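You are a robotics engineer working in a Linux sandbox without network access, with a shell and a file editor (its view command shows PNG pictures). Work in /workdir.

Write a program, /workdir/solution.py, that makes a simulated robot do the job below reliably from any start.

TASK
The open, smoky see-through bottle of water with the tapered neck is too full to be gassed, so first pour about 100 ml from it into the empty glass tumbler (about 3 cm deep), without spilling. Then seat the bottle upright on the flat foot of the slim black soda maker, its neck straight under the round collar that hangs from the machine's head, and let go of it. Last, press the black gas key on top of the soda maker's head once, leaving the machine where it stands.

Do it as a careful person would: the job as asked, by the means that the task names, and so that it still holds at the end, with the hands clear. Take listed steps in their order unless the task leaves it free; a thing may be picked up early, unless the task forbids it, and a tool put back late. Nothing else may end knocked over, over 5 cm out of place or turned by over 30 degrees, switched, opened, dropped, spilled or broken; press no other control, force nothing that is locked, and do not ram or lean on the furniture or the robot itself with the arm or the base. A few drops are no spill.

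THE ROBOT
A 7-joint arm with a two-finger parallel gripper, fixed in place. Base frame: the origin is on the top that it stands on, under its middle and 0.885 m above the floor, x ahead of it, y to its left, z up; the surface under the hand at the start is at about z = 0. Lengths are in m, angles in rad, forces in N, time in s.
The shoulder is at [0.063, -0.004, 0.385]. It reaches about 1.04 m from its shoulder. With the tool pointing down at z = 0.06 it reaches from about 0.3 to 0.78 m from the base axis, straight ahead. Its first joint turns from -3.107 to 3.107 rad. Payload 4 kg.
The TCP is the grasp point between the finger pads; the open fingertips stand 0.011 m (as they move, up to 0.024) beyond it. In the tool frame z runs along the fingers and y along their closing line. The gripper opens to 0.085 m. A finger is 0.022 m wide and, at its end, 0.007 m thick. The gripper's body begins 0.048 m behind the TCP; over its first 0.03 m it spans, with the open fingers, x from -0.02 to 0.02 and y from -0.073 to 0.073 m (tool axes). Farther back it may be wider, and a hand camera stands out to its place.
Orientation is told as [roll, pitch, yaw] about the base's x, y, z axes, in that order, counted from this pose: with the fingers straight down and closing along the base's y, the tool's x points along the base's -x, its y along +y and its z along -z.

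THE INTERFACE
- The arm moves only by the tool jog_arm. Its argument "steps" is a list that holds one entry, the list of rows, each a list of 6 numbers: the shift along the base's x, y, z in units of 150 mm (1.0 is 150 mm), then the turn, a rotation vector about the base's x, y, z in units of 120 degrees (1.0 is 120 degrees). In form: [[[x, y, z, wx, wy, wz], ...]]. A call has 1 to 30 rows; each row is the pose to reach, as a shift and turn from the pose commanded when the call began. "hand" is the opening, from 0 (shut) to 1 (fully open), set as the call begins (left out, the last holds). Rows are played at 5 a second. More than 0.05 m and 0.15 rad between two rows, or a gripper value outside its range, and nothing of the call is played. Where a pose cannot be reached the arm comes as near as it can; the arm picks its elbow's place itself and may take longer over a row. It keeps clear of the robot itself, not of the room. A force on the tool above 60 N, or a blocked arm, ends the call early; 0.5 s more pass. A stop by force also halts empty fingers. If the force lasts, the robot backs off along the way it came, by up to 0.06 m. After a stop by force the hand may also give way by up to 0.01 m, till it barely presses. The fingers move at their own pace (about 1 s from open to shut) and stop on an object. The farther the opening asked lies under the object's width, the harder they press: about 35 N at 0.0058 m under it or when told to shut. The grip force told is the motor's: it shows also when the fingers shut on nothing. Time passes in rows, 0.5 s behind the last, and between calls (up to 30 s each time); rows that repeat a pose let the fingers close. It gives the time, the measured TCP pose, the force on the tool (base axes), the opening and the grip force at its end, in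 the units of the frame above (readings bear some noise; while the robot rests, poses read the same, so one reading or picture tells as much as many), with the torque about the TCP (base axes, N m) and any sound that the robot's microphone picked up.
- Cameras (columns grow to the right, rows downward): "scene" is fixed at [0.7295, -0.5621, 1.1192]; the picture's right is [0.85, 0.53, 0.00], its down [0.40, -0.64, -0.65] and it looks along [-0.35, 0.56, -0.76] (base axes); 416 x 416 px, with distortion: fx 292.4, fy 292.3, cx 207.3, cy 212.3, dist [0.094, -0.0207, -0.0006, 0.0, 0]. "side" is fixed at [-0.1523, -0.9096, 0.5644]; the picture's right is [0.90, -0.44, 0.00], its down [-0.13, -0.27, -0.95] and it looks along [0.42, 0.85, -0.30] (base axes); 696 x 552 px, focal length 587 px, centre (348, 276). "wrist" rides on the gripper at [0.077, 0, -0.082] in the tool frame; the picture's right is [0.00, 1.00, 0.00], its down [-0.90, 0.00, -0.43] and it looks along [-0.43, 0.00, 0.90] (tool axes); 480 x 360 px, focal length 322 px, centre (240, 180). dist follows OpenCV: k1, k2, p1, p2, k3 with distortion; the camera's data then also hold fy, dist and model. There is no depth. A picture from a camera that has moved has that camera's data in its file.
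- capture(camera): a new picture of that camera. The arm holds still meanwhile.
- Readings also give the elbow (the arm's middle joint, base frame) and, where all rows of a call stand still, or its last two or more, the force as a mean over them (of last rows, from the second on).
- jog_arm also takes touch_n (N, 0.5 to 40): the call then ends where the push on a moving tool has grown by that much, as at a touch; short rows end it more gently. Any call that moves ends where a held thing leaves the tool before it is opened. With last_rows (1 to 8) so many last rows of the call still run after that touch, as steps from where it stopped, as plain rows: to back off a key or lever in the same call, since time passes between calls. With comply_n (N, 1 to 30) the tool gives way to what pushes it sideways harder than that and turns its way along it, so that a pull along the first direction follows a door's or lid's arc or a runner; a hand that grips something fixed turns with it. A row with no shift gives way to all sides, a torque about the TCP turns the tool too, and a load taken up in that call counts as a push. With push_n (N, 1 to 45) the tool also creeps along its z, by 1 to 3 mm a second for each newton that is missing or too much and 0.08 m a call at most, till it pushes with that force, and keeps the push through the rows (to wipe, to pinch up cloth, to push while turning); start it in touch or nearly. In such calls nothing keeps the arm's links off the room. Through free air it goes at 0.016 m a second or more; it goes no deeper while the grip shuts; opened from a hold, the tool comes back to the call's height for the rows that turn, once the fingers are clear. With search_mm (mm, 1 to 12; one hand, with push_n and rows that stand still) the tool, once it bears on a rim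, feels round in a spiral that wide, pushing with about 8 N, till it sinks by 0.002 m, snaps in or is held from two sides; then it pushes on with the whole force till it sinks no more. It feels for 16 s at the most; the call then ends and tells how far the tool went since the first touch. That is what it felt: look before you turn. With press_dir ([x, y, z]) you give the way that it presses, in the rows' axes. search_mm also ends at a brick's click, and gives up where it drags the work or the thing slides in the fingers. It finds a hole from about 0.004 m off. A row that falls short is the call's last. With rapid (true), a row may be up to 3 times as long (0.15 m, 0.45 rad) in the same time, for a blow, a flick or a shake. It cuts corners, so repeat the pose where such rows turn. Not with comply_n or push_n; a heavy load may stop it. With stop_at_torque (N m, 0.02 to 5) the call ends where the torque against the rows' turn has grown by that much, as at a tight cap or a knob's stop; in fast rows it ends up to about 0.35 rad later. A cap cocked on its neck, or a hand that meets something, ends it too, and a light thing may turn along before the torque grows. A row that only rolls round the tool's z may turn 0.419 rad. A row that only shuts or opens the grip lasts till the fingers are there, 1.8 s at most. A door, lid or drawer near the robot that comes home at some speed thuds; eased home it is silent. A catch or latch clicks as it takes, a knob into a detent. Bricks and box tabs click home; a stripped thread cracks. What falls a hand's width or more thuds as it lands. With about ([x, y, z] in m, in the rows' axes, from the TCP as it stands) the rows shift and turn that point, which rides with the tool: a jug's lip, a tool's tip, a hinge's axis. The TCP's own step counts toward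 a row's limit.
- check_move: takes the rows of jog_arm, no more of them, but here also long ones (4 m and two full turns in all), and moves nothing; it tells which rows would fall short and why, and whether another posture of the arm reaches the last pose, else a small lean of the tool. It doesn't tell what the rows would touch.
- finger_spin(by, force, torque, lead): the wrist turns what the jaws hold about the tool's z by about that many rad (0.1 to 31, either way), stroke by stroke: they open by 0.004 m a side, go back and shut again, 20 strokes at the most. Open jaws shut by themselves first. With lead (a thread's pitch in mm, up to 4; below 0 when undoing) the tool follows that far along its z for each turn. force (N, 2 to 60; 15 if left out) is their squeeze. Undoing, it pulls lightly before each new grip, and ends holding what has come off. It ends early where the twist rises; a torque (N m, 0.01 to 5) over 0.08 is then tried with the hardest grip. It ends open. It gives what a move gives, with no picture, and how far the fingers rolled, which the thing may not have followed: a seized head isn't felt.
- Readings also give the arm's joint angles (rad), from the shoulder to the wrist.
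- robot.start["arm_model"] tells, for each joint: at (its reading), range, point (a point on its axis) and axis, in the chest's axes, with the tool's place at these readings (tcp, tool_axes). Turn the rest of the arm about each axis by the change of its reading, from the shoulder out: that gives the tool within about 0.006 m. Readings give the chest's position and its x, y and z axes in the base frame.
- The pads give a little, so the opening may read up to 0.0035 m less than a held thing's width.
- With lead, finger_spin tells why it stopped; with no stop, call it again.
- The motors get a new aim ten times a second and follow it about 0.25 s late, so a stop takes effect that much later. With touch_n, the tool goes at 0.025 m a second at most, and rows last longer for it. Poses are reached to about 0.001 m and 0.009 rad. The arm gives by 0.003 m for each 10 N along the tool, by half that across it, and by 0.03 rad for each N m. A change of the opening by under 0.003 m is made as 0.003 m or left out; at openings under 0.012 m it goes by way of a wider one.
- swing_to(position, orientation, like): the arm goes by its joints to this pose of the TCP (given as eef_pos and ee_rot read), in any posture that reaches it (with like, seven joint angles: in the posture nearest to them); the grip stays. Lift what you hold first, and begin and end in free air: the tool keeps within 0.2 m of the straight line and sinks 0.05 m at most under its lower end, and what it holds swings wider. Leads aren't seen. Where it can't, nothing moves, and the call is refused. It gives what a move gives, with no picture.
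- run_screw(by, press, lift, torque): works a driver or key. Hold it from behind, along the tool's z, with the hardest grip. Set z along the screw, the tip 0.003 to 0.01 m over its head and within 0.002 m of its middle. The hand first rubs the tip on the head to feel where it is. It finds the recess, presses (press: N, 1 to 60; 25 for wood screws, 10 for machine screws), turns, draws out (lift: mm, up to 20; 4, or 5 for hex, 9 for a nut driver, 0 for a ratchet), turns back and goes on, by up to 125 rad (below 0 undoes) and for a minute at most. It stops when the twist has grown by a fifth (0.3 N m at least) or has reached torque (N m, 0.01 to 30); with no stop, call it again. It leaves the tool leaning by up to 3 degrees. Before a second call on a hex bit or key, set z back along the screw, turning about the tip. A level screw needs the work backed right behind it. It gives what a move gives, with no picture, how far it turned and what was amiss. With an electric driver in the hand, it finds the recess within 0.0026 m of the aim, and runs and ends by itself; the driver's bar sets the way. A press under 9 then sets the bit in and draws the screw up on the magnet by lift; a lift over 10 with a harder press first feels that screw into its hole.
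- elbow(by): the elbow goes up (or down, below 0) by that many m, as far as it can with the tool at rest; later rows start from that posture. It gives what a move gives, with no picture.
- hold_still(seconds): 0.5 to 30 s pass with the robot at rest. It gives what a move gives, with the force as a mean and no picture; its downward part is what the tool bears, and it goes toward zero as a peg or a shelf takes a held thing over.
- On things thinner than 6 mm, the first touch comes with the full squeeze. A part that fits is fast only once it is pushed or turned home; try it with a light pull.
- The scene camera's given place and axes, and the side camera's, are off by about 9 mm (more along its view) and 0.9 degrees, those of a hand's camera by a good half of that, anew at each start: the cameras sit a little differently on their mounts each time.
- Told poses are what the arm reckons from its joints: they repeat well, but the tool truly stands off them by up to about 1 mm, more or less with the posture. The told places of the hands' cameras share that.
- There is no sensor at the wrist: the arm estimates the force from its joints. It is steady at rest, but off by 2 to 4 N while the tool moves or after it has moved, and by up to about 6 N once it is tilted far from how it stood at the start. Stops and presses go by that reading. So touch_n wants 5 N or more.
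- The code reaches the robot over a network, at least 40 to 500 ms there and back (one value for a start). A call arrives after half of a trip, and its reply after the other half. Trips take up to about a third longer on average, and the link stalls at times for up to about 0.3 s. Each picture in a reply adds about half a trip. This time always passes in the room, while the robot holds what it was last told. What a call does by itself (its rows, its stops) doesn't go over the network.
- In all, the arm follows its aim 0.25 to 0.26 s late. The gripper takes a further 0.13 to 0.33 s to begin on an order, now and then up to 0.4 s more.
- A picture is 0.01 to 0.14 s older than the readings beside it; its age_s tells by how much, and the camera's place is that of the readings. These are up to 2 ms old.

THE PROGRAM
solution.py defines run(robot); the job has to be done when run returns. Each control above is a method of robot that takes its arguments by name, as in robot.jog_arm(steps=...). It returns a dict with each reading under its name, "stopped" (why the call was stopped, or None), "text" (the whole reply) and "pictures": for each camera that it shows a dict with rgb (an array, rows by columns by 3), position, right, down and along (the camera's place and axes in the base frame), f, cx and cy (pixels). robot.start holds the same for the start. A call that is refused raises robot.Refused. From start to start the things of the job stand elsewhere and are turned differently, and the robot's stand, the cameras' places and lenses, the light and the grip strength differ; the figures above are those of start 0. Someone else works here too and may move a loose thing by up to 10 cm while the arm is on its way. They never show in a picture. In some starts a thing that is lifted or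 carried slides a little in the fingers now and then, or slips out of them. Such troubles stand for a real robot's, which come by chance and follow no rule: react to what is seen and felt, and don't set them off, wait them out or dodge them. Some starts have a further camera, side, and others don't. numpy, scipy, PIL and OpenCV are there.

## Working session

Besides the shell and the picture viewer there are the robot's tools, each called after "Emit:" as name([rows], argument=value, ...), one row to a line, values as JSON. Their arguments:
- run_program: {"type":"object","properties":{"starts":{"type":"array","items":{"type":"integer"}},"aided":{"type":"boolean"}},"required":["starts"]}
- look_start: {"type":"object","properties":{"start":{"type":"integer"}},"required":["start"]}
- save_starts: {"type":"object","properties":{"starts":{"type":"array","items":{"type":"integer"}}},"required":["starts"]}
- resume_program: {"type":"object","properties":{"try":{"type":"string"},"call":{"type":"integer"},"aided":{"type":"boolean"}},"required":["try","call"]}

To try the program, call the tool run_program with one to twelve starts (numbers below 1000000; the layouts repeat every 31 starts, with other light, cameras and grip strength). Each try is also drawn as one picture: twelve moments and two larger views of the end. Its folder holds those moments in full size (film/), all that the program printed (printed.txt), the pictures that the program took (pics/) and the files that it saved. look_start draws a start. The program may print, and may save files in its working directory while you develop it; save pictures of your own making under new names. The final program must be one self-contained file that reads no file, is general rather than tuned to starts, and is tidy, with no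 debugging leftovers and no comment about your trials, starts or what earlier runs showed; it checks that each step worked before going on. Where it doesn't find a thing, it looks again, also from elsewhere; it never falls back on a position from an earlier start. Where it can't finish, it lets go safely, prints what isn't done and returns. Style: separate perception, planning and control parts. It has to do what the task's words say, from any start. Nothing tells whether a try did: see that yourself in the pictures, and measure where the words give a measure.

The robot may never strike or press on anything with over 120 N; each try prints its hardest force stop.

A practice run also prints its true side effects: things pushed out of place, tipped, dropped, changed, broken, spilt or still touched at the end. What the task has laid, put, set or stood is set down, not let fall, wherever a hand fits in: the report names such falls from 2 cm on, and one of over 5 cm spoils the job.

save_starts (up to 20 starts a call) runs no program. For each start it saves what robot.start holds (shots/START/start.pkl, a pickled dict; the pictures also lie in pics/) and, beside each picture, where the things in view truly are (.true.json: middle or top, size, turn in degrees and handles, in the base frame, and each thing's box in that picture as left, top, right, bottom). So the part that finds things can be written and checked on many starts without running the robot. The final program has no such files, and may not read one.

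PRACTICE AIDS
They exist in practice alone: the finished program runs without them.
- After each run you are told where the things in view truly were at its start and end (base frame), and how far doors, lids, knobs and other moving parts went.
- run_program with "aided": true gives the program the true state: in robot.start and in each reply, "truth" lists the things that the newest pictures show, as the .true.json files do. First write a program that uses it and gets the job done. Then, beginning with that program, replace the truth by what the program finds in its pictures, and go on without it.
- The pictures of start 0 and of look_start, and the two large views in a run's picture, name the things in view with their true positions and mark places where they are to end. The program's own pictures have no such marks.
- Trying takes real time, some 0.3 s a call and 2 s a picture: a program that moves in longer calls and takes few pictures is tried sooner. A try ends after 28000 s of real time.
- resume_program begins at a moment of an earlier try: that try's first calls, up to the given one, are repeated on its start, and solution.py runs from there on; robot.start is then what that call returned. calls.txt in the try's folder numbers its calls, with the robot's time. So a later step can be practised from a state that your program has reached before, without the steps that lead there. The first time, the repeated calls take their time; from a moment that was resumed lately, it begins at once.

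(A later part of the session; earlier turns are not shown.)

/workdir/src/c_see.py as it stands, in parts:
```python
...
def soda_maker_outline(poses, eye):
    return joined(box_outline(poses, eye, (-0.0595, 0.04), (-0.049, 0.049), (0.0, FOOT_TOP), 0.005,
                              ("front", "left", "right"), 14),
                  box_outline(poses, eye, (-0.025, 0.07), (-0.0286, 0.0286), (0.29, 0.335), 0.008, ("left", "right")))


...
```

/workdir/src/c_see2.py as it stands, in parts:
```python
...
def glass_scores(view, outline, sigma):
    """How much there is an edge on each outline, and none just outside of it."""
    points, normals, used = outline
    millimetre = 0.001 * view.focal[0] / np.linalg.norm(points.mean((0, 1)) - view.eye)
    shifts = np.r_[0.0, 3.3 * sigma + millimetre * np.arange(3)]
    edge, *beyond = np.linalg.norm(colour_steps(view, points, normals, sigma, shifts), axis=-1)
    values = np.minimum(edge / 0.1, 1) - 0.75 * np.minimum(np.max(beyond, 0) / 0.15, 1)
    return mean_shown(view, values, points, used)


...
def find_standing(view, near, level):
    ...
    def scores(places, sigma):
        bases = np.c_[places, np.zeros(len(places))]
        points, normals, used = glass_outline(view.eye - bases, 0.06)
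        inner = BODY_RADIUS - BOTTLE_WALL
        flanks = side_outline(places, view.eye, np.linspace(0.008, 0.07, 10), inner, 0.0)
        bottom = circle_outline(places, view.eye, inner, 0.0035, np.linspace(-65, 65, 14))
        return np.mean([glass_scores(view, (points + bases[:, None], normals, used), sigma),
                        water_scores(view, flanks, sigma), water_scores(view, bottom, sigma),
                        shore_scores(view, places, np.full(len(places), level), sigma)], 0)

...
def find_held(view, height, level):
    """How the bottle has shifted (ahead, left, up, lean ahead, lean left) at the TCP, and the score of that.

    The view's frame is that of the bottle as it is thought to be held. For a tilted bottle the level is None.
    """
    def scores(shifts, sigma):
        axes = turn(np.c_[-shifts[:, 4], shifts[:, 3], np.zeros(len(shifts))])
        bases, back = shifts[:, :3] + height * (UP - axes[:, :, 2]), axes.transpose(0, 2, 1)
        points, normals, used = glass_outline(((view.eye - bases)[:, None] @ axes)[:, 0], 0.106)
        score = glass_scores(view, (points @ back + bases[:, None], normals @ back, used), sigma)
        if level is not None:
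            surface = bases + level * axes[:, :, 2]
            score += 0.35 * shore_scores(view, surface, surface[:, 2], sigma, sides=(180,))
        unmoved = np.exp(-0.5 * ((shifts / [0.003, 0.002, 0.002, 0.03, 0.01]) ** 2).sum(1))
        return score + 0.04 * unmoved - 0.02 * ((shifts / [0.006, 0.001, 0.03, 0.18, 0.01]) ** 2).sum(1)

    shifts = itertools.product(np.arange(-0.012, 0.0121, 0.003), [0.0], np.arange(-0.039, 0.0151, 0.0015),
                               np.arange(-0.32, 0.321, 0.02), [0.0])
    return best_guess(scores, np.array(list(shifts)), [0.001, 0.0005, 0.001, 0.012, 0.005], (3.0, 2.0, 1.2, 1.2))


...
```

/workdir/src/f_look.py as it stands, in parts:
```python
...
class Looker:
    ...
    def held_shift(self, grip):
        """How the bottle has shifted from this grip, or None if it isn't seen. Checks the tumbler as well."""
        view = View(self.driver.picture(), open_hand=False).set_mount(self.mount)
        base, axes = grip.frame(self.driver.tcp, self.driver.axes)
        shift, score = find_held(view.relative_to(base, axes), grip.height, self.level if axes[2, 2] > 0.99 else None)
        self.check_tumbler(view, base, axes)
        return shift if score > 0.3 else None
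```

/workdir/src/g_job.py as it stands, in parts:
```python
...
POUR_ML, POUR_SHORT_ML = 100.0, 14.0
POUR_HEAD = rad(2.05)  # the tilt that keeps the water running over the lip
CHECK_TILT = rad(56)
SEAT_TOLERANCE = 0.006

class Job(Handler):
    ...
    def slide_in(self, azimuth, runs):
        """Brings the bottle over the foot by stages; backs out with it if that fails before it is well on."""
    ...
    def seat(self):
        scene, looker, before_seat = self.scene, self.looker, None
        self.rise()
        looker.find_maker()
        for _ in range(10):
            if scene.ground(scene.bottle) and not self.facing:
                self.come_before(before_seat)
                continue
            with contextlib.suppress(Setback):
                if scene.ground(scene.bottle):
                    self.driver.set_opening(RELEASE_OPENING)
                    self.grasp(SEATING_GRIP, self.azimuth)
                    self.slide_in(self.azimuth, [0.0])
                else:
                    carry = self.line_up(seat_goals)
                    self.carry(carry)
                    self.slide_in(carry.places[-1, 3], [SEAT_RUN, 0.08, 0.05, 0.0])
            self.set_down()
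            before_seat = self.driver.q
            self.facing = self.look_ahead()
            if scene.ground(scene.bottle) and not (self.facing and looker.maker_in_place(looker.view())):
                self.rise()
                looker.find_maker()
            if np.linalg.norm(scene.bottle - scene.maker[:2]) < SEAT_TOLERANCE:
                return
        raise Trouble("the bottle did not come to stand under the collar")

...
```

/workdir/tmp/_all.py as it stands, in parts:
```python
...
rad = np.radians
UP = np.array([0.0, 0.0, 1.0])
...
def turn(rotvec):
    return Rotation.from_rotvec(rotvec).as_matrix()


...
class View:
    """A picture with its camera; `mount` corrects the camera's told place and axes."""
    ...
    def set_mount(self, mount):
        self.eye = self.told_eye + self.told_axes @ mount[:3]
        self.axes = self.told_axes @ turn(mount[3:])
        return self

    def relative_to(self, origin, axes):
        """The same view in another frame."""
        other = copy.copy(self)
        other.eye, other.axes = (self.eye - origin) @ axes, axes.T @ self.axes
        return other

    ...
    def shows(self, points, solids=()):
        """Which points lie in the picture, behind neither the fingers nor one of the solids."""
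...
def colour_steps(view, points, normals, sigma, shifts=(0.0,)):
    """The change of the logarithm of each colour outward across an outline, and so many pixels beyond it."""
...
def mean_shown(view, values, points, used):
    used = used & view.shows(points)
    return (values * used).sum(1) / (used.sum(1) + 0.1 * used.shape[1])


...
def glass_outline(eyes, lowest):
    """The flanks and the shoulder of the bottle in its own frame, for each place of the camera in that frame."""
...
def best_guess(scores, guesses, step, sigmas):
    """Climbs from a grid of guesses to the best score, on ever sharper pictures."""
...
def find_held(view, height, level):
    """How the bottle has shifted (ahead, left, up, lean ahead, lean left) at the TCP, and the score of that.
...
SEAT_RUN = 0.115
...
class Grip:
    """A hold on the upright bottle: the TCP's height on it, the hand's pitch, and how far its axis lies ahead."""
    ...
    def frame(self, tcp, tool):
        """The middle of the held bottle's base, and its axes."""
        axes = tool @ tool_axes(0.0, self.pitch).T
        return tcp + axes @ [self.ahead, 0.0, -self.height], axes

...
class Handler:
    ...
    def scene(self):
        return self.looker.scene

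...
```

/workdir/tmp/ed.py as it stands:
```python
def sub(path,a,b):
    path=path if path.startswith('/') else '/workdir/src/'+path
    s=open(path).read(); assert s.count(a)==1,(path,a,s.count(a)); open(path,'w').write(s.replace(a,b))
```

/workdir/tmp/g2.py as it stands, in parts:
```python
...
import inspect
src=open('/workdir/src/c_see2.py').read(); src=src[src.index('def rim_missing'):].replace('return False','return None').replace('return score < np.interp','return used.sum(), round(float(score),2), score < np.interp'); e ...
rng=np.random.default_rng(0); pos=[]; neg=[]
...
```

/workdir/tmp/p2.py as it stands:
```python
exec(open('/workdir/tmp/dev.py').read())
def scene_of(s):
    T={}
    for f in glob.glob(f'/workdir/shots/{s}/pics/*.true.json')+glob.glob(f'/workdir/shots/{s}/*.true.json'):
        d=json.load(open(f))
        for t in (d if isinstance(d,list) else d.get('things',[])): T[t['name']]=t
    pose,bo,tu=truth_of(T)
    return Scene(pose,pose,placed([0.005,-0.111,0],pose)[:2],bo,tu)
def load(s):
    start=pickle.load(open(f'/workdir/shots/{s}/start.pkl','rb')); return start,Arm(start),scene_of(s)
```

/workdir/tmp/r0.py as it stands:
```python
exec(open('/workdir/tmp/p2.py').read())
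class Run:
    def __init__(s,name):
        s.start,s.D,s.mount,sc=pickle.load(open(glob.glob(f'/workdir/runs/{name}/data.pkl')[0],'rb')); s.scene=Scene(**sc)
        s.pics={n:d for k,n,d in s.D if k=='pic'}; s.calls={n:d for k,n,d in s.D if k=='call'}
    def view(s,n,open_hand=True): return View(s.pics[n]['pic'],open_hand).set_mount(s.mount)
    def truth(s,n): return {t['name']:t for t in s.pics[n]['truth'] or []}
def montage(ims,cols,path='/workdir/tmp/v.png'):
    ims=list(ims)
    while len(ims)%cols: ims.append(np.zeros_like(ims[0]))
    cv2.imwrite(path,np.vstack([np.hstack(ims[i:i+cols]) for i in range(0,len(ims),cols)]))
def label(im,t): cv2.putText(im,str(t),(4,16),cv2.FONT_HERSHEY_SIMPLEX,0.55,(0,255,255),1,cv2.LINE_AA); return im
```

View /workdir/tmp/v.png

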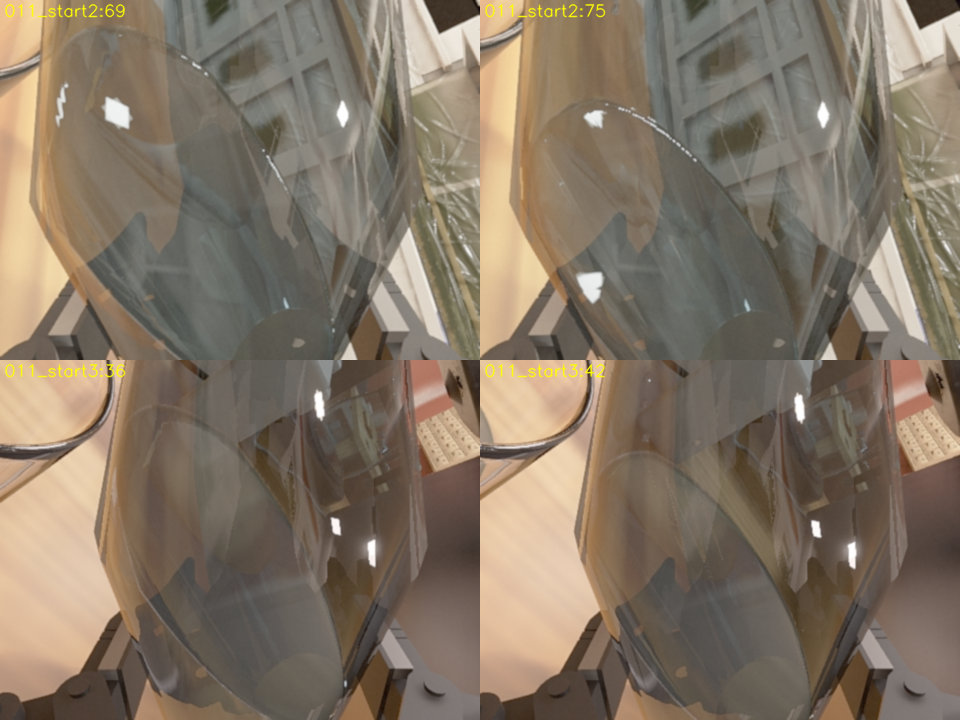

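```bash
cd /workdir && cat > tmp/h8.py <<'E'
exec(open('/workdir/tmp/r0.py').read())
import os
def fh(view,height,pen,cap,top,w_up):
    def gs(view,outline,sigma,wt):
        points, normals, used = outline
        millimetre = 0.001 * view.focal[0] / np.linalg.norm(points.mean((0, 1)) - view.eye)
        shifts = np.r_[0.0, 3.3 * sigma + millimetre * np.arange(3)]
        edge, *beyond = np.linalg.norm(colour_steps(view, points, normals, sigma, shifts), axis=-1)
        values = np.minimum(edge / cap, 1) - pen * np.minimum(np.max(beyond, 0) / 0.15, 1)
        return mean_shown(view, values, points, used*1) if wt is None else (values*wt*(used&view.shows(points))).sum(1)/((wt*(used&view.shows(points))).sum(1)+0.1*wt.sum(1))
    def scores(shifts, sigma):
        axes = turn(np.c_[-shifts[:, 4], shifts[:, 3], np.zeros(len(shifts))])
        bases, back = shifts[:, :3] + height * (UP - axes[:, :, 2]), axes.transpose(0, 2, 1)
        points, normals, used = glass_outline(((view.eye - bases)[:, None] @ axes)[:, 0], 0.106)
        wt=np.where(normals@view.up>0,w_up,1.0)
        score = gs(view, (points @ back + bases[:, None], normals @ back, used), sigma, wt)
        unmoved = np.exp(-0.5 * ((shifts / [0.003, 0.002, 0.002, 0.03, 0.01]) ** 2).sum(1))
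        return score + 0.04 * unmoved - 0.02 * ((shifts / [0.006, 0.001, 0.03, 0.18, 0.01]) ** 2).sum(1)
    shifts = itertools.product(np.arange(-0.012, 0.0121, 0.003), [0.0], np.arange(-0.039, top, 0.0015), np.arange(-0.32, 0.321, 0.02), [0.0])
    return best_guess(scores, np.array(list(shifts)), [0.001, 0.0005, 0.001, 0.012, 0.005], (3.0, 2.0, 1.2, 1.2))
cases=[]
for d in sorted(glob.glob('/workdir/runs/01*')):
    R=Run(os.path.basename(d))
    for n,p in R.pics.items():
        if p['grip']:
            g=Grip(**p['grip']); b,a=g.frame(p['tcp'],p['axes'])
            if a[2,2]<0.9: cases.append((os.path.basename(d),n,R,p))
for pen,cap,w in ((0.75,0.1,1),(0.75,0.1,0.4),(0.4,0.1,1),(0.4,0.1,0.4),(0.5,0.2,1),(0.5,0.2,0.4),(0.5,0.3,0.5)):
  for fake in (0,0.015):
    out=[]
    for name,n,R,p in cases:
        g=Grip(0.083-fake,p['grip']['pitch'],0.003); b,a=g.frame(p['tcp'],p['axes'])
        v=R.view(n,False).relative_to(b,a); v.up=UP@a
        s,sc=fh(v,g.height,pen,cap,0.0151,w); out.append('%.0f/%.0f:%.0f'%((s[2]+fake)*1000,np.degrees(s[3]),sc*100))
    print(pen,cap,w,fake,' '.join(out),flush=True)
E
python tmp/h8.py
```

```text
0.75 0.1 1 0 0/-0:45 0/-0:45 -0/-1:50 0/-2:50 -2/-1:40 2/-0:41 5/2:33 -1/-0:41 -1/-2:56 -1/-2:56 -0/-1:52 0/-2:52 1/-0:66 1/-0:64 1/-1:59 1/0:62
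0.75 0.1 1 0.015 0/-1:41 0/-1:42 0/-2:45 2/2:45 25/-0:46 26/0:48 22/1:39 23/4:37 -1/-2:53 -1/-3:54 -1/-2:49 0/-1:49 1/-0:62 1/1:60 1/2:53 1/2:60
0.75 0.1 0.4 0 0/-0:50 0/-0:50 0/-1:55 0/-1:56 10/1:46 11/3:46 5/3:38 7/1:37 -1/-1:56 -1/-1:56 -0/-1:54 -1/-1:54 1/-0:65 1/-1:63 0/-0:60 0/0:62
0.75 0.1 0.4 0.015 -1/3:46 0/-1:45 -0/-1:51 1/-2:53 28/-1:52 29/1:52 5/3:38 7/0:38 -1/-3:55 -1/-2:54 0/-1:51 0/-2:52 1/0:61 1/1:60 1/2:59 1/2:60
0.4 0.1 1 0 -0/-0:66 0/-0:66 0/-1:68 0/-1:69 -2/-1:62 1/-0:62 -3/-2:60 -1/-0:63 -0/-1:70 -0/-1:70 -1/0:66 0/-1:65 1/-0:76 1/-0:76 1/-0:72 0/-1:74
0.4 0.1 1 0.015 0/-1:62 0/-1:61 0/-2:64 0/-2:65 24/-2:60 25/1:60 -3/-1:58 -2/-3:60 -1/-3:68 -1/-3:68 -0/-0:62 -0/-3:61 1/0:73 1/-0:72 1/0:68 0/-2:70
0.4 0.1 0.4 0 1/-0:68 0/-0:68 -1/0:71 0/-1:72 -3/-1:64 1/-0:64 -4/-2:63 -2/-0:67 -1/-1:71 -1/-1:71 -0/-0:69 -0/0:69 1/-0:75 1/-0:74 0/1:72 0/-1:74
0.4 0.1 0.4 0.015 -1/2:65 0/-1:64 0/-2:68 0/-2:69 24/-1:63 29/0:64 -3/-2:62 -2/-0:64 -1/-2:69 -1/-3:68 -0/-0:65 -1/0:66 1/-0:71 1/-1:70 2/1:70 1/2:71
0.5 0.2 1 0 0/-1:56 0/-0:56 0/-1:62 0/-2:61 -3/-1:51 -3/-0:50 -3/-2:51 -2/-0:53 -1/-2:64 -1/-2:65 0/-1:60 0/-1:60 1/0:71 1/0:69 1/-0:67 1/0:70
0.5 0.2 1 0.015 -0/-0:52 -1/2:51 0/-2:58 1/-2:59 -3/-0:49 -3/-1:48 -3/-2:49 -3/-2:51 -1/-3:62 -1/-2:63 0/-2:57 0/-1:58 1/-0:68 1/0:66 1/-0:64 1/-1:67
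0.5 0.2 0.4 0 -1/1:60 0/-0:60 -0/-0:65 1/-2:65 -3/-1:53 -3/-1:52 -3/-2:55 -2/-0:59 -1/-1:65 -1/-2:65 -0/-0:62 -0/-1:63 1/-0:69 1/-0:68 1/-0:68 1/-0:70
0.5 0.2 0.4 0.015 -1/3:57 -1/2:57 0/-3:61 0/-2:63 -3/-0:52 11/2:51 -3/-2:54 -2/-1:56 -1/-2:63 -1/-2:64 0/-2:60 -0/-1:61 1/0:66 1/-1:64 0/-3:65 0/-1:67
0.5 0.3 0.5 0 -1/1:57 -2/0:55 0/-2:61 0/-0:61 0/0:45 0/-1:45 -2/-2:52 -2/-2:54 -1/-2:64 -1/-2:65 0/-1:60 0/-2:61 1/-1:67 1/-0:66 1/-0:66 0/-0:68
0.5 0.3 0.5 0.015 -1/1:54 -1/1:53 0/-3:58 1/-2:61 -3/-1:40 0/-2:42 -3/-2:50 -2/-2:52 -1/-2:62 -1/-2:63 0/-1:58 0/-1:58 1/-0:65 1/-1:62 0/0:62 1/-0:65
```

```bash
cd /workdir && nproc && cat > tmp/h9.py <<'E'
exec(open('/workdir/tmp/r0.py').read())
import os,re
from multiprocessing import Pool
PAR=[0.75,0.1]
def glass_scores(view, outline, sigma):
    points, normals, used = outline
    millimetre = 0.001 * view.focal[0] / np.linalg.norm(points.mean((0, 1)) - view.eye)
    shifts = np.r_[0.0, 3.3 * sigma + millimetre * np.arange(3)]
    edge, *beyond = np.linalg.norm(colour_steps(view, points, normals, sigma, shifts), axis=-1)
    values = np.minimum(edge / PAR[1], 1) - PAR[0] * np.minimum(np.max(beyond, 0) / 0.15, 1)
    return mean_shown(view, values, points, used)
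cases=[]
for d in sorted(glob.glob('/workdir/runs/01*')+glob.glob('/workdir/runs/009*')):
    R=Run(os.path.basename(d)); n=None; lev=None
    for line in open(d+'/log.txt'):
        m=re.search(r'#(\d+) picture',line)
        if m: n=int(m.group(1))
        m=re.search(r'< find_held +([0-9.]+) (\S+) += ',line)
        if m and m.group(2)!='None' and R.truth(n).get('soda bottle'):
            try: cases.append((os.path.basename(d),n,R.mount,R.pics[n],float(m.group(2)),R.truth(n)['soda bottle']))
            except ValueError: pass
def one(a):
    k,par,fake=a; PAR[:]=par
    name,n,mount,p,lev,T=cases[k]; g=Grip(**p['grip']); g=Grip(g.height-fake,g.pitch,g.ahead); base,axes=g.frame(p['tcp'],p['axes'])
    s,sc=find_held(View(p['pic'],False).set_mount(mount).relative_to(base,axes),g.height,lev)
    ax=turn([-s[4],s[3],0]); c=s[:3]+g.height*(UP-ax[:,2])+0.111*ax[:,2]
    e=(c-(np.array(T['centre'])-base)@axes)*1000; dt=np.degrees(np.arccos(min(1,(axes@ax[:,2])[2])))-T['tilt']
    return [*e,dt,sc]
print(len(cases))
with Pool(4) as P:
  for par in ([0.75,0.1],[0.5,0.2],[0.6,0.15],[0.5,0.3]):
    for fake in (0,0.012):
        r=np.array(P.map(one,[(k,par,fake) for k in range(len(cases))]))
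        bad=[(cases[k][0][2:],cases[k][1],np.round(r[k,[0,2,3]]).tolist()) for k in range(len(r)) if np.abs(r[k,:3]).max()>3.5 or abs(r[k,3])>3.5]
        print(par,fake,'rms',np.round(np.sqrt((r[:,:4]**2).mean(0)),2),'min score %.2f'%r[:,4].min(),len(bad),bad[:7],flush=True)
E
OMP_NUM_THREADS=1 timeout 570 python tmp/h9.py
```

```text
2
139
[0.75, 0.1] 0 rms [1.47 0.52 1.11 1.05] min score 0.60 1 [('1_start1', 37, [-4.0, 2.0, 6.0])]
[0.75, 0.1] 0.012 rms [1.46 0.51 1.16 1.38] min score 0.57 2 [('1_start1', 37, [-4.0, 2.0, 6.0]), ('1_start8', 40, [-0.0, 0.0, 4.0])]
[0.5, 0.2] 0 rms [1.27 0.52 0.94 0.97] min score 0.73 1 [('1_start1', 37, [-3.0, 2.0, 6.0])]
[0.5, 0.2] 0.012 rms [1.26 0.51 0.98 1.26] min score 0.69 1 [('1_start1', 37, [-4.0, 2.0, 7.0])]
[0.6, 0.15] 0 rms [1.39 0.52 1.04 1.04] min score 0.68 1 [('1_start1', 37, [-4.0, 2.0, 6.0])]
[0.6, 0.15] 0.012 rms [1.34 0.51 1.04 1.35] min score 0.65 1 [('1_start1', 37, [-4.0, 2.0, 6.0])]
[0.5, 0.3] 0 rms [1.16 0.5  0.94 1.02] min score 0.68 1 [('1_start1', 37, [-4.0, 2.0, 6.0])]
[0.5, 0.3] 0.012 rms [1.13 0.5  0.95 1.28] min score 0.66 1 [('1_start1', 37, [-4.0, 2.0, 7.0])]
```

```bash
cd /workdir && python - <<'E'
exec(open('/workdir/tmp/ed.py').read())
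sub('c_see2.py',"values = np.minimum(edge / 0.1, 1) - 0.75 * np.minimum","values = np.minimum(edge / 0.2, 1) - 0.5 * np.minimum")
sub('c_see2.py',"np.arange(-0.039, 0.0151, 0.0015)","np.arange(-0.039, 0.0091, 0.0015)")
sub('f_look.py',"return shift if score > 0.3 else None","return shift if score > 0.38 else None")
sub('g_job.py',"POUR_HEAD = rad(2.05)","POUR_HEAD = rad(1.9)")
E
cat tmp/s5.py; awk '$1>=208 && $1<=245' runs/011_start2/log.txt | grep -v -E "rim_missing|held_shift|check_grip" | cut -c1-220
```

```text
exec(open('/workdir/tmp/s1.py').read().split("if sys.argv")[0])
import multiprocessing as mp
H=stand_set(['008_start0','009_start0','009_start7','009_start9'])
def one(i):
    h=H[i]; T=h['T']; rng=np.random.default_rng(i)
    g=0.016 if T['centre'][2]>0.125 else 0
    v=h['view'].relative_to(g*UP,np.eye(3)); true=np.array(T['centre'][:2])
    near=true+rng.uniform(-0.015,0.015,2)
    p,sc=find_standing(v,near,h['level'])
    _,miss=find_standing(v,true+0.06*heading(rng.uniform(0,7))[:2],h['level'])
    return p-true,sc,miss
cv2.setNumThreads(1); E=[]; warnings.simplefilter('ignore')
with mp.Pool() as p: res=p.map(one,range(len(H)))
for h,(e,sc,miss) in zip(H,res):
    if h['T']['tilt']>5: continue
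    E.append([*e*1000,sc,miss])
    if np.linalg.norm(e)>0.003 or sc<0.45 or miss>0.34: print(h['name'],h['n'],'tilt',h['T']['tilt'],'err',np.round(e*1000,1),'%.2f'%sc,'miss %.2f'%miss,'share %.2f'%h['share'])
E=np.array(E); print(len(E),np.sort(E[:,2])[:8],np.sort(E[:,3])[-8:])
for name,n in (('009_start7',127),('009_start9',356)):
    R=Run(name); L=Looker(None,None); L.scene=R.scene
    for d in (0,0.003,0.008,0.03):
        sc=L.scene; m=sc.maker+[d,0,0]
        mk,sh=fit_outline([R.view(n)], soda_maker_outline, m, sc.solids_but("maker"), reaches=(6, 3, 2)); print(name,d,np.round((mk-sc.maker)*1000,1),'%.2f'%sh, R.truth(n).get('soda maker stand',{}).get('top'), sc.maker)
 209.8      . #103 rows 11  tcp [0.4154, 0.1791, 0.1154] F [-1.2, -1.3, -2.9] op 0.0733  gf 23 
 209.8          . #104 picture wrist  soda bottle [0.415, 0.188, 0.123] 1 tumbler [0.36, -0.029, 0.046] 
 209.8          < find_held  0.1000 0.0898  = ([0.0005, 0.0001, -0.0018, -0.004, 0.0017], 0.9003) cpu 0.9
 214.0      . #105 rows 11  tcp [0.3597, 0.3272, 0.1149] F [0.8, 0.2, -2.0] op 0.0733  gf 24 
 214.0          . #106 picture wrist  soda bottle [0.358, 0.337, 0.122] 1 tumbler [0.36, -0.029, 0.046] 
 214.0          < find_held  0.1000 0.0898  = ([0.001, 0.0006, -0.0021, -0.0162, -0.0033], 0.8601) cpu 0.9
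 218.3      . #107 rows 12  tcp [0.3135, 0.5039, 0.1153] F [-2.1, -1.0, -2.6] op 0.0733  gf 24 
 218.3          . #108 picture wrist  soda bottle [0.312, 0.513, 0.119] 2 tumbler [0.36, -0.029, 0.046] 
 218.3          < find_held  0.1000 0.0898  = ([0.0011, 0.0004, -0.0062, -0.0331, 0.0032], 0.8312) cpu 0.8
 220.4      . #109 rows 1  tcp [0.3121, 0.5033, 0.1201] F [-1.6, -0.4, -2.1] op 0.0733  gf 23 
 220.4          . #110 picture wrist  soda bottle [0.311, 0.512, 0.124] 2 tumbler [0.36, -0.029, 0.046] 
 220.4          < find_held  0.1062 0.0898  = ([0.0008, 0.0, 0.0007, -0.0381, 0.0041], 0.8297) cpu 0.8
 220.4    > slide_in  1.6480 
 223.0      . #111 rows 4 {'touch_n': 12.0} tcp [0.3138, 0.5039, 0.1324] F [-0.1, -0.5, -1.8] op 0.0733  gf 24 
 223.0          . #112 picture wrist  soda bottle [0.313, 0.513, 0.136] 2 tumbler [0.36, -0.029, 0.046] 
 223.0          < find_held  0.1062 0.0898  = ([0.0008, 0.0003, 0.0005, -0.0279, 0.0016], 0.8354) cpu 0.8
 227.1      . #113 rows 11 {'touch_n': 12.0} tcp [0.3124, 0.5385, 0.1311] F [-1.2, -0.3, -2.7] op 0.0733  gf 24 
 227.1          . #114 picture wrist  soda bottle [0.312, 0.548, 0.135] 2 tumbler [0.36, -0.029, 0.046] 
 227.1          < find_held  0.1062 0.0898  = ([0.0002, 0.0002, 0.0009, -0.0038, -0.0004], 0.7947) cpu 0.8
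 230.8      . #115 rows 10 {'touch_n': 12.0} tcp [0.313, 0.5686, 0.1255] F [0.6, -0.9, -2.3] op 0.0733  gf 24 
 230.8          . #116 picture wrist  soda bottle [0.312, 0.578, 0.129] 2 tumbler [0.36, -0.029, 0.046] 
 230.8          < find_held  0.1062 0.0898  = ([0.0009, 0.0, 0.0001, -0.0363, -0.0017], 0.7666) cpu 0.8
 235.8      . #117 rows 16 {'touch_n': 12.0} tcp [0.3135, 0.6185, 0.1265] F [-0.8, -1.6, -2.5] op 0.0733  gf 24 
 235.8          . #118 picture wrist  soda bottle [0.312, 0.628, 0.13] 2 tumbler [0.36, -0.029, 0.046] 
 235.8          < find_held  0.1062 0.0898  = ([0.0008, 0.0006, 0.0006, -0.0111, 0.0014], 0.7536) cpu 0.8
 235.8    > set_down  
 235.8      > lower  
 238.8        . #119 rows 7 {'touch_n': 6.0} tcp [0.3136, 0.6195, 0.124] F [-0.7, -0.5, -1.1] op 0.0733 STOP stopped in row 5: the force on the tool changed by as much as was asked; the commanded pos gf 24 
 240.1      . #120 rows 1 {'hand': 0.9529411764705882} tcp [0.3135, 0.6185, 0.1248] F [-1.2, -0.2, 2.2] op 0.0807  gf 0 
 243.4      . #121 rows 13  tcp [0.3223, 0.51, 0.1155] F [-1.4, 0.1, 1.2] op 0.0807  gf 0 
 244.6      . #122 rows 1 {'hand': 1.0} tcp [0.3223, 0.51, 0.1155] F [-1.3, 0.1, 1.0] op 0.0847  gf 0 
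 244.6    > look_ahead  
 244.6      . #123 picture wrist  soda bottle [0.313, 0.631, 0.127]  tumbler [0.36, -0.029, 0.046] 
 244.6          < fit_outline bottle_outline [0.3136, 0.6471]  = ([0.312, 0.631], 0.5862) cpu 0.0
 244.6        < search_near bottle_outline [0.3136, 0.6261] 0.0210  = ([0.312, 0.631], 0.5862) cpu 0.0
 244.6        < find_standing  [0.3136, 0.6261] 0.0898  = ([0.3111, 0.6304], 0.5223) cpu 0.3
 244.6        < water_level   = 0.0898 cpu 0.0
 244.6      < locate_bottle    = True cpu 0.4
 244.6    < look_ahead  = True cpu 0.4
 244.6    . #124 picture wrist  soda bottle [0.313, 0.631, 0.127]  tumbler [0.36, -0.029, 0.046] 
 244.6      < fit_outline soda_maker_outline [0.3126, 0.6257, 1.5695] reaches=(6, 3, 2) = ([0.3124, 0.6254, 1.5708], 1.0000) cpu 0.0
 244.6    < maker_in_place    = True cpu 0.0
 244.6  > press_key  
 244.6    > press_down  
 244.6      > rise  0.4250 
```

```bash
cd /workdir && cat > tmp/w3.py <<'E'
exec(open('/workdir/tmp/r0.py').read())
import os
for pat in sys.argv[1:]:
  for d in sorted(glob.glob('/workdir/runs/'+pat)):
    R=Run(os.path.basename(d)); T={}
    for k in sorted(R.pics): T.update(R.truth(k))
    if 'soda maker stand' not in T: continue
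    m=np.array(T['soda maker stand']['top'][:2]); rot=turn(R.scene.maker[2]*UP)[:2,:2]
    print(os.path.basename(d),'true off',np.round((T['soda bottle']['centre'][:2]-m)@rot*1000,1),'est off',np.round((R.scene.bottle-R.scene.maker[:2])@rot*1000,1),'maker err',np.round((R.scene.maker[:2]-m)@rot*1000,1))
E
python tmp/w3.py '01*'; OMP_NUM_THREADS=1 timeout 500 python tmp/s5.py 2>&1 | tail -25
```

```text
010_start0 true off [1.4 1.4] est off [-0.5  2.1] maker err [2.1 1.6]
010_start16 true off [2. 2.] est off [3.  2.6] maker err [1.1 0.8]
011_start1 true off [ 4.2 -0. ] est off [1.7 0.4] maker err [ 1.9 -0.5]
011_start2 true off [ 6. -1.] est off [4.7 1.4] maker err [ 0.7 -0.6]
011_start3 true off [2.8 1.4] est off [1.8 0.8] maker err [0.5 0.3]
011_start5 true off [3. 1.] est off [-0.4  0.1] maker err [2.4 0.4]
011_start8 true off [ 1.4 -0. ] est off [ 0.1 -4.5] maker err [0.3 1.2]
011_start9 true off [ 3. -1.] est off [ 1.3 -1.2] maker err [1.5 0.5]
009_start0 167 tilt 0 err [-0.2  0.4] 0.52 miss 0.35 share 0.46
009_start7 27 tilt 0 err [-13.    2.5] 0.46 miss 0.29 share 1.00
009_start7 43 tilt 0 err [-14.1  12.5] 0.40 miss 0.27 share 0.93
009_start7 52 tilt 0 err [-1.4  1.3] 0.42 miss 0.33 share 0.76
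009_start9 23 tilt 0 err [-1.  -0.1] 0.53 miss 0.40 share 1.00
009_start9 25 tilt 0 err [-1.   0.1] 0.52 miss 0.43 share 1.00
009_start9 127 tilt 0 err [-1.2 -1. ] 0.65 miss 0.35 share 0.83
009_start9 199 tilt 0 err [-0.1 -1. ] 0.61 miss 0.37 share 0.50
009_start9 208 tilt 0 err [-1.   0.7] 0.64 miss 0.42 share 0.52
009_start9 218 tilt 0 err [-1.3 -1.3] 0.64 miss 0.34 share 0.45
009_start9 266 tilt 0 err [0.  0.4] 0.65 miss 0.43 share 0.32
009_start9 269 tilt 0 err [1.3 2.3] 0.68 miss 0.36 share 0.28
009_start9 271 tilt 0 err [0.9 1.6] 0.70 miss 0.54 share 0.28
009_start9 292 tilt 0 err [0.5 1.7] 0.59 miss 0.39 share 0.46
009_start9 316 tilt 0 err [0.3 0.2] 0.42 miss 0.29 share 0.35
009_start9 322 tilt 0 err [ 0.9 -1.4] 0.44 miss 0.29 share 0.34
77 [0.3845 0.3963 0.4205 0.4229 0.4393 0.4566 0.4581 0.4583] [0.3883 0.3907 0.4002 0.4198 0.4289 0.431  0.5009 0.5365]
009_start7 0 [-0.4 -0.2  5.9] 1.00 [0.486, 0.54, 0.016] [0.4878 0.5411 0.782 ]
009_start7 0.003 [-0.4 -0.2  5.9] 1.00 [0.486, 0.54, 0.016] [0.4878 0.5411 0.782 ]
009_start7 0.008 [ 10.7   3.3 -18.9] 0.50 [0.486, 0.54, 0.016] [0.4878 0.5411 0.782 ]
009_start7 0.03 [  8.5  -7.6 478.2] 0.22 [0.486, 0.54, 0.016] [0.4878 0.5411 0.782 ]
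009_start9 0 [  0.4  -1.5 -14.1] 1.00 [0.775, 0.038, 0.016] [0.7768 0.0391 0.0188]
009_start9 0.003 [  0.4  -1.5 -14.2] 1.00 [0.775, 0.038, 0.016] [0.7768 0.0391 0.0188]
009_start9 0.008 [11.3 -1.3 -9.1] 0.97 [0.775, 0.038, 0.016] [0.7768 0.0391 0.0188]
009_start9 0.03 [31.3 -0.9 -2.1] 0.88 [0.775, 0.038, 0.016] [0.7768 0.0391 0.0188]
```

```bash
cd /workdir && python - <<'E'
exec(open('/workdir/tmp/ed.py').read())
sub('c_see2.py','''def glass_scores(view, outline, sigma):
    """How much there is an edge on each outline, and none just outside of it."""''','''def glass_scores(view, outline, sigma, contrast, strictness):
    """How much there is an edge of that contrast on each outline, and none just outside of it."""''')
sub('c_see2.py',"values = np.minimum(edge / 0.2, 1) - 0.5 * np.minimum","values = np.minimum(edge / contrast, 1) - strictness * np.minimum")
sub('c_see2.py',"normals, used), sigma),\n","normals, used), sigma, 0.1, 0.75),\n")
sub('c_see2.py',"normals @ back, used), sigma)","normals @ back, used), sigma, 0.2, 0.5)")
sub('c_see.py',"(-0.0595, 0.04)","(-0.0583, 0.04)")
sub('g_job.py',"SEAT_TOLERANCE = 0.006","SEAT_SHORT = 0.0015  # the held bottle hangs with its base so far ahead\nSEAT_TOLERANCE = 0.0055")
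sub('g_job.py',"self.slide_in(self.azimuth, [0.0])","self.slide_in(self.azimuth, [SEAT_SHORT])")
sub('g_job.py',"[SEAT_RUN, 0.08, 0.05, 0.0])","[SEAT_RUN, 0.08, 0.05, SEAT_SHORT])")
E
OMP_NUM_THREADS=1 timeout 500 python tmp/s5.py 2>&1 | tail -18 | head -10; python build.py tmp/log.py
```

```text
009_start9 25 tilt 0 err [-1.1  0.1] 0.49 miss 0.43 share 1.00
009_start9 199 tilt 0 err [-0.2 -1.1] 0.56 miss 0.35 share 0.50
009_start9 208 tilt 0 err [-1.1  0.3] 0.60 miss 0.38 share 0.52
009_start9 266 tilt 0 err [0.1 0.4] 0.61 miss 0.40 share 0.32
009_start9 269 tilt 0 err [1.5 1.6] 0.64 miss 0.34 share 0.28
009_start9 271 tilt 0 err [0.5 1.3] 0.66 miss 0.51 share 0.28
009_start9 292 tilt 0 err [0.9 1.4] 0.56 miss 0.40 share 0.46
009_start9 316 tilt 0 err [0.2 0.1] 0.40 miss 0.28 share 0.35
009_start9 322 tilt 0 err [ 0.3 -1.1] 0.41 miss 0.29 share 0.34
77 [0.3531 0.3851 0.3962 0.4043 0.4068 0.429  0.4311 0.4371] [0.352  0.3791 0.3813 0.3963 0.3968 0.4337 0.4797 0.5113]
```

Emit:
run_program(starts=[4,6,7,10,11,12], aided=true)

```text
start 4: the program ran to its end; ended at 288 s after 145 calls; force stops 0; side effects: none; picture: runs/012_start4/film.png
truly, at the start (base frame, m): soda bottle middle [0.334, -0.03, 0.111], turned -77.0 degrees; tumbler middle [0.144, -0.199, 0.046], turned 89.0 degrees; soda maker stand top [0.733, 0.151, 0.016], turned -45.0 degrees; soda maker gas key middle [0.751, 0.168, 0.34], slid to -0.0 (shut 0.0, open 0.004); ice maker lid middle [0.603, 0.295, 0.407], turned to -0.0 degrees (shut 0.0, open 100.0); ice maker ice key middle [0.421, 0.407, 0.416], slid to -0.0 (shut 0.0, open 0.004); coffee machine lid middle [0.168, 0.387, 0.346], turned to -0.0 degrees (shut 0.0, open 100.0)
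truly, at the end (base frame, m): soda bottle middle [0.733, 0.154, 0.127], turned -103.0 degrees; tumbler middle [0.144, -0.199, 0.046], turned 89.0 degrees; soda maker stand top [0.733, 0.151, 0.016], turned -45.0 degrees; soda maker gas key middle [0.751, 0.168, 0.34], slid to -0.0 (shut 0.0, open 0.004); soda maker bottle collar middle [0.733, 0.151, 0.269], slid to 0.0001 (shut 0.0, open 0.03); ice maker lid middle [0.603, 0.295, 0.407], turned to -0.0 degrees (shut 0.0, open 100.0); coffee canister lid middle [0.815, 0.076, 0.21], turned 135.0 degrees; soda maker middle [0.768, 0.18, 0.19], turned -45.0 degrees; coffee canister middle [0.815, 0.076, 0.1], turned 135.0 degrees; ice maker middle [0.548, 0.35, 0.205], turned 45.0 degrees; ice maker ice key middle [0.421, 0.407, 0.416], slid to -0.0 (shut 0.0, open 0.004)
truly, parts that move: soda maker gas key slides from 0 (shut) to 4 (open) mm: -0 at the start, -0 to 4 on the way, -0 at the end; ice maker lid turns from 0 (shut) to 100 (open) degrees: -0 at the start, -0 to -0 on the way, -0 at the end; ice maker ice key slides from 0 (shut) to 4 (open) mm: -0 at the start, -0 to -0 on the way, -0 at the end; coffee machine lid turns from 0 (shut) to 100 (open) degrees: -0 at the start, -0 to -0 on the way, -0 at the end; soda maker bottle collar slides from 0 (shut) to 30 (open) mm: 0 at the start, 0 to 0.1 on the way, 0.1 at the end

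start 6: the program ran to its end; ended at 271 s after 146 calls; force stops 0; side effects: none; picture: runs/012_start6/film.png
truly, at the start (base frame, m): soda bottle middle [0.374, 0.265, 0.111], turned -22.0 degrees; tumbler middle [0.029, 0.267, 0.046], turned 152.0 degrees; soda maker stand top [0.556, 0.61, 0.016], turned -45.0 degrees; soda maker gas key middle [0.574, 0.628, 0.34], slid to -0.0 (shut 0.0, open 0.004)
truly, at the end (base frame, m): soda bottle middle [0.556, 0.61, 0.127], turned -79.0 degrees; tumbler middle [0.029, 0.267, 0.046], turned 152.0 degrees; ice maker lid middle [0.427, 0.754, 0.407], turned to -0.0 degrees (shut 0.0, open 100.0); coffee canister lid middle [0.638, 0.536, 0.21], turned 135.0 degrees; soda maker middle [0.591, 0.64, 0.19], turned -45.0 degrees; ice maker ice key middle [0.244, 0.866, 0.416], slid to -0.0 (shut 0.0, open 0.004)
truly, parts that move: soda maker gas key slides from 0 (shut) to 4 (open) mm: -0 at the start, -0 to 4 on the way, -0 at the end; ice maker lid turns from 0 (shut) to 100 (open) degrees: -0 at the start, -0 to -0 on the way, -0 at the end; ice maker ice key slides from 0 (shut) to 4 (open) mm: -0 at the start, -0 to -0 on the way, -0 at the end; soda maker bottle collar slides from 0 (shut) to 30 (open) mm: 0 at the start, 0 to 0 on the way, 0 at the end; coffee machine lid turns from 0 (shut) to 100 (open) degrees: -0 at the start, -0 to -0 on the way, -0 at the end

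start 7: the program ran to its end; ended at 264 s after 126 calls; force stops 0; side effects: none; picture: runs/012_start7/film.png
truly, at the start (base frame, m): soda bottle middle [0.148, 0.391, 0.111], turned 165.0 degrees; tumbler middle [0.206, 0.255, 0.046], turned 65.0 degrees; soda maker stand top [0.486, 0.54, 0.016], turned -45.0 degrees; soda maker gas key middle [0.503, 0.557, 0.34], slid to -0.0 (shut 0.0, open 0.004); coffee machine lid middle [-0.079, 0.776, 0.346], turned to -0.0 degrees (shut 0.0, open 100.0)
truly, at the end (base frame, m): soda bottle middle [0.486, 0.541, 0.127], turned 76.0 degrees; tumbler middle [0.206, 0.255, 0.046], turned 65.0 degrees; soda maker gas key middle [0.503, 0.557, 0.34], slid to -0.0 (shut 0.0, open 0.004); ice maker lid middle [0.356, 0.684, 0.407], turned to -0.0 degrees (shut 0.0, open 100.0); soda maker bottle collar middle [0.486, 0.54, 0.269], slid to 0.0 (shut 0.0, open 0.03); coffee canister lid middle [0.567, 0.465, 0.21], turned 135.0 degrees; soda maker middle [0.52, 0.569, 0.19], turned -45.0 degrees; ice maker ice key middle [0.173, 0.795, 0.416], slid to -0.0 (shut 0.0, open 0.004)
truly, parts that move: soda maker gas key slides from 0 (shut) to 4 (open) mm: -0 at the start, -0 to 4 on the way, -0 at the end; coffee machine lid turns from 0 (shut) to 100 (open) degrees: -0 at the start, -0 to -0 on the way, -0 at the end; ice maker lid turns from 0 (shut) to 100 (open) degrees: -0 at the start, -0 to -0 on the way, -0 at the end; soda maker bottle collar slides from 0 (shut) to 30 (open) mm: 0 at the start, 0 to 0 on the way, 0 at the end; ice maker ice key slides from 0 (shut) to 4 (open) mm: -0 at the start, -0 to -0 on the way, -0 at the end

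start 10: the program ran to its end; ended at 256 s after 119 calls; force stops 0; side effects: none; picture: runs/012_start10/film.png
truly, at the start (base frame, m): soda bottle middle [0.559, 0.35, 0.111], turned 55.0 degrees; tumbler middle [0.24, 0.266, 0.046], turned 172.0 degrees; soda maker stand top [0.556, 0.54, 0.016], turned -45.0 degrees; soda maker gas key middle [0.574, 0.557, 0.34], slid to -0.0 (shut 0.0, open 0.004)
truly, at the end (base frame, m): soda bottle middle [0.559, 0.54, 0.127], turned 20.0 degrees; tumbler middle [0.24, 0.266, 0.046], turned 172.0 degrees; soda maker gas key middle [0.574, 0.557, 0.34], slid to -0.0 (shut 0.0, open 0.004); ice maker lid middle [0.427, 0.684, 0.407], turned to -0.0 degrees (shut 0.0, open 100.0); soda maker bottle collar middle [0.557, 0.54, 0.269], slid to 0.0 (shut 0.0, open 0.03); coffee canister lid middle [0.638, 0.465, 0.21], turned 135.0 degrees; soda maker middle [0.591, 0.569, 0.19], turned -45.0 degrees; ice maker ice key middle [0.244, 0.795, 0.416], slid to -0.0 (shut 0.0, open 0.004)
truly, parts that move: soda maker gas key slides from 0 (shut) to 4 (open) mm: -0 at the start, -0 to 4 on the way, -0 at the end; ice maker lid turns from 0 (shut) to 100 (open) degrees: -0 at the start, -0 to -0 on the way, -0 at the end; ice maker ice key slides from 0 (shut) to 4 (open) mm: -0 at the start, -0 to -0 on the way, -0 at the end; soda maker bottle collar slides from 0 (shut) to 30 (open) mm: 0 at the start, 0 to 0 on the way, 0 at the end

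start 11: the program ran to its end; ended at 267 s after 122 calls; force stops 0; side effects: none; picture: runs/012_start11/film.png
truly, at the start (base frame, m): soda bottle middle [0.389, 0.235, 0.111], turned 171.0 degrees; tumbler middle [0.34, -0.012, 0.046], turned -86.0 degrees; soda maker stand top [0.312, 0.625, 0.016], turned 0.0 degrees; soda maker gas key middle [0.312, 0.65, 0.34], slid to -0.0 (shut 0.0, open 0.004); ice maker ice key middle [-0.09, 0.585, 0.416], slid to -0.0 (shut 0.0, open 0.004); ice maker lid middle [0.119, 0.635, 0.407], turned to -0.0 degrees (shut 0.0, open 100.0); coffee machine lid middle [-0.254, 0.392, 0.346], turned to -0.0 degrees (shut 0.0, open 100.0); soda maker bottle collar middle [0.312, 0.625, 0.269], slid to 0.0 (shut 0.0, open 0.03); ice maker middle [0.04, 0.635, 0.205], turned 90.0 degrees; ice maker plug middle [-0.06, 0.297, 0.09], turned 180.0 degrees
truly, at the end (base frame, m): soda bottle middle [0.312, 0.626, 0.127], turned 146.0 degrees; tumbler middle [0.34, -0.012, 0.046], turned -86.0 degrees; ice maker lid middle [0.119, 0.635, 0.407], turned to -0.0 degrees (shut 0.0, open 100.0); soda maker bottle collar middle [0.312, 0.625, 0.269], slid to 0.0 (shut 0.0, open 0.03); coffee canister lid middle [0.422, 0.63, 0.21], turned 180.0 degrees; soda maker middle [0.316, 0.67, 0.19], turned 0.0 degrees; ice maker ice key middle [-0.09, 0.585, 0.416], slid to -0.0 (shut 0.0, open 0.004); coffee canister middle [0.422, 0.63, 0.1], turned 180.0 degrees
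truly, parts that move: soda maker gas key slides from 0 (shut) to 4 (open) mm: -0 at the start, -0 to 4 on the way, -0 at the end; ice maker ice key slides from 0 (shut) to 4 (open) mm: -0 at the start, -0 to -0 on the way, -0 at the end; ice maker lid turns from 0 (shut) to 100 (open) degrees: -0 at the start, -0 to -0 on the way, -0 at the end; coffee machine lid turns from 0 (shut) to 100 (open) degrees: -0 at the start, -0 to -0 on the way, -0 at the end; soda maker bottle collar slides from 0 (shut) to 30 (open) mm: 0 at the start, 0 to 0 on the way, 0 at the end

start 12: the program ran to its end; ended at 189 s after 91 calls; force stops 0; side effects: none; picture: runs/012_start12/film.png
truly, at the start (base frame, m): soda bottle middle [0.39, 0.267, 0.111], turned 129.0 degrees; tumbler middle [0.192, 0.194, 0.046], turned 152.0 degrees; soda maker stand top [0.592, 0.575, 0.016], turned -45.0 degrees; soda maker gas key middle [0.61, 0.593, 0.34], slid to -0.0 (shut 0.0, open 0.004)
truly, at the end (base frame, m): soda bottle middle [0.592, 0.575, 0.127], turned 82.0 degrees; tumbler middle [0.192, 0.194, 0.046], turned 152.0 degrees; soda maker stand top [0.592, 0.575, 0.016], turned -45.0 degrees; soda maker gas key middle [0.61, 0.593, 0.34], slid to -0.0 (shut 0.0, open 0.004); ice maker lid middle [0.462, 0.719, 0.407], turned to -0.0 degrees (shut 0.0, open 100.0); soda maker bottle collar middle [0.592, 0.575, 0.269], slid to 0.0 (shut 0.0, open 0.03); coffee canister lid middle [0.673, 0.501, 0.21], turned 135.0 degrees; soda maker middle [0.626, 0.604, 0.19], turned -45.0 degrees; ice maker ice key middle [0.279, 0.831, 0.416], slid to -0.0 (shut 0.0, open 0.004)
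truly, parts that move: soda maker gas key slides from 0 (shut) to 4 (open) mm: -0 at the start, -0 to 4 on the way, -0 at the end; ice maker lid turns from 0 (shut) to 100 (open) degrees: -0 at the start, -0 to -0 on the way, -0 at the end; ice maker ice key slides from 0 (shut) to 4 (open) mm: -0 at the start, -0 to -0 on the way, -0 at the end; soda maker bottle collar slides from 0 (shut) to 30 (open) mm: 0 at the start, 0 to 0 on the way, 0 at the end
```

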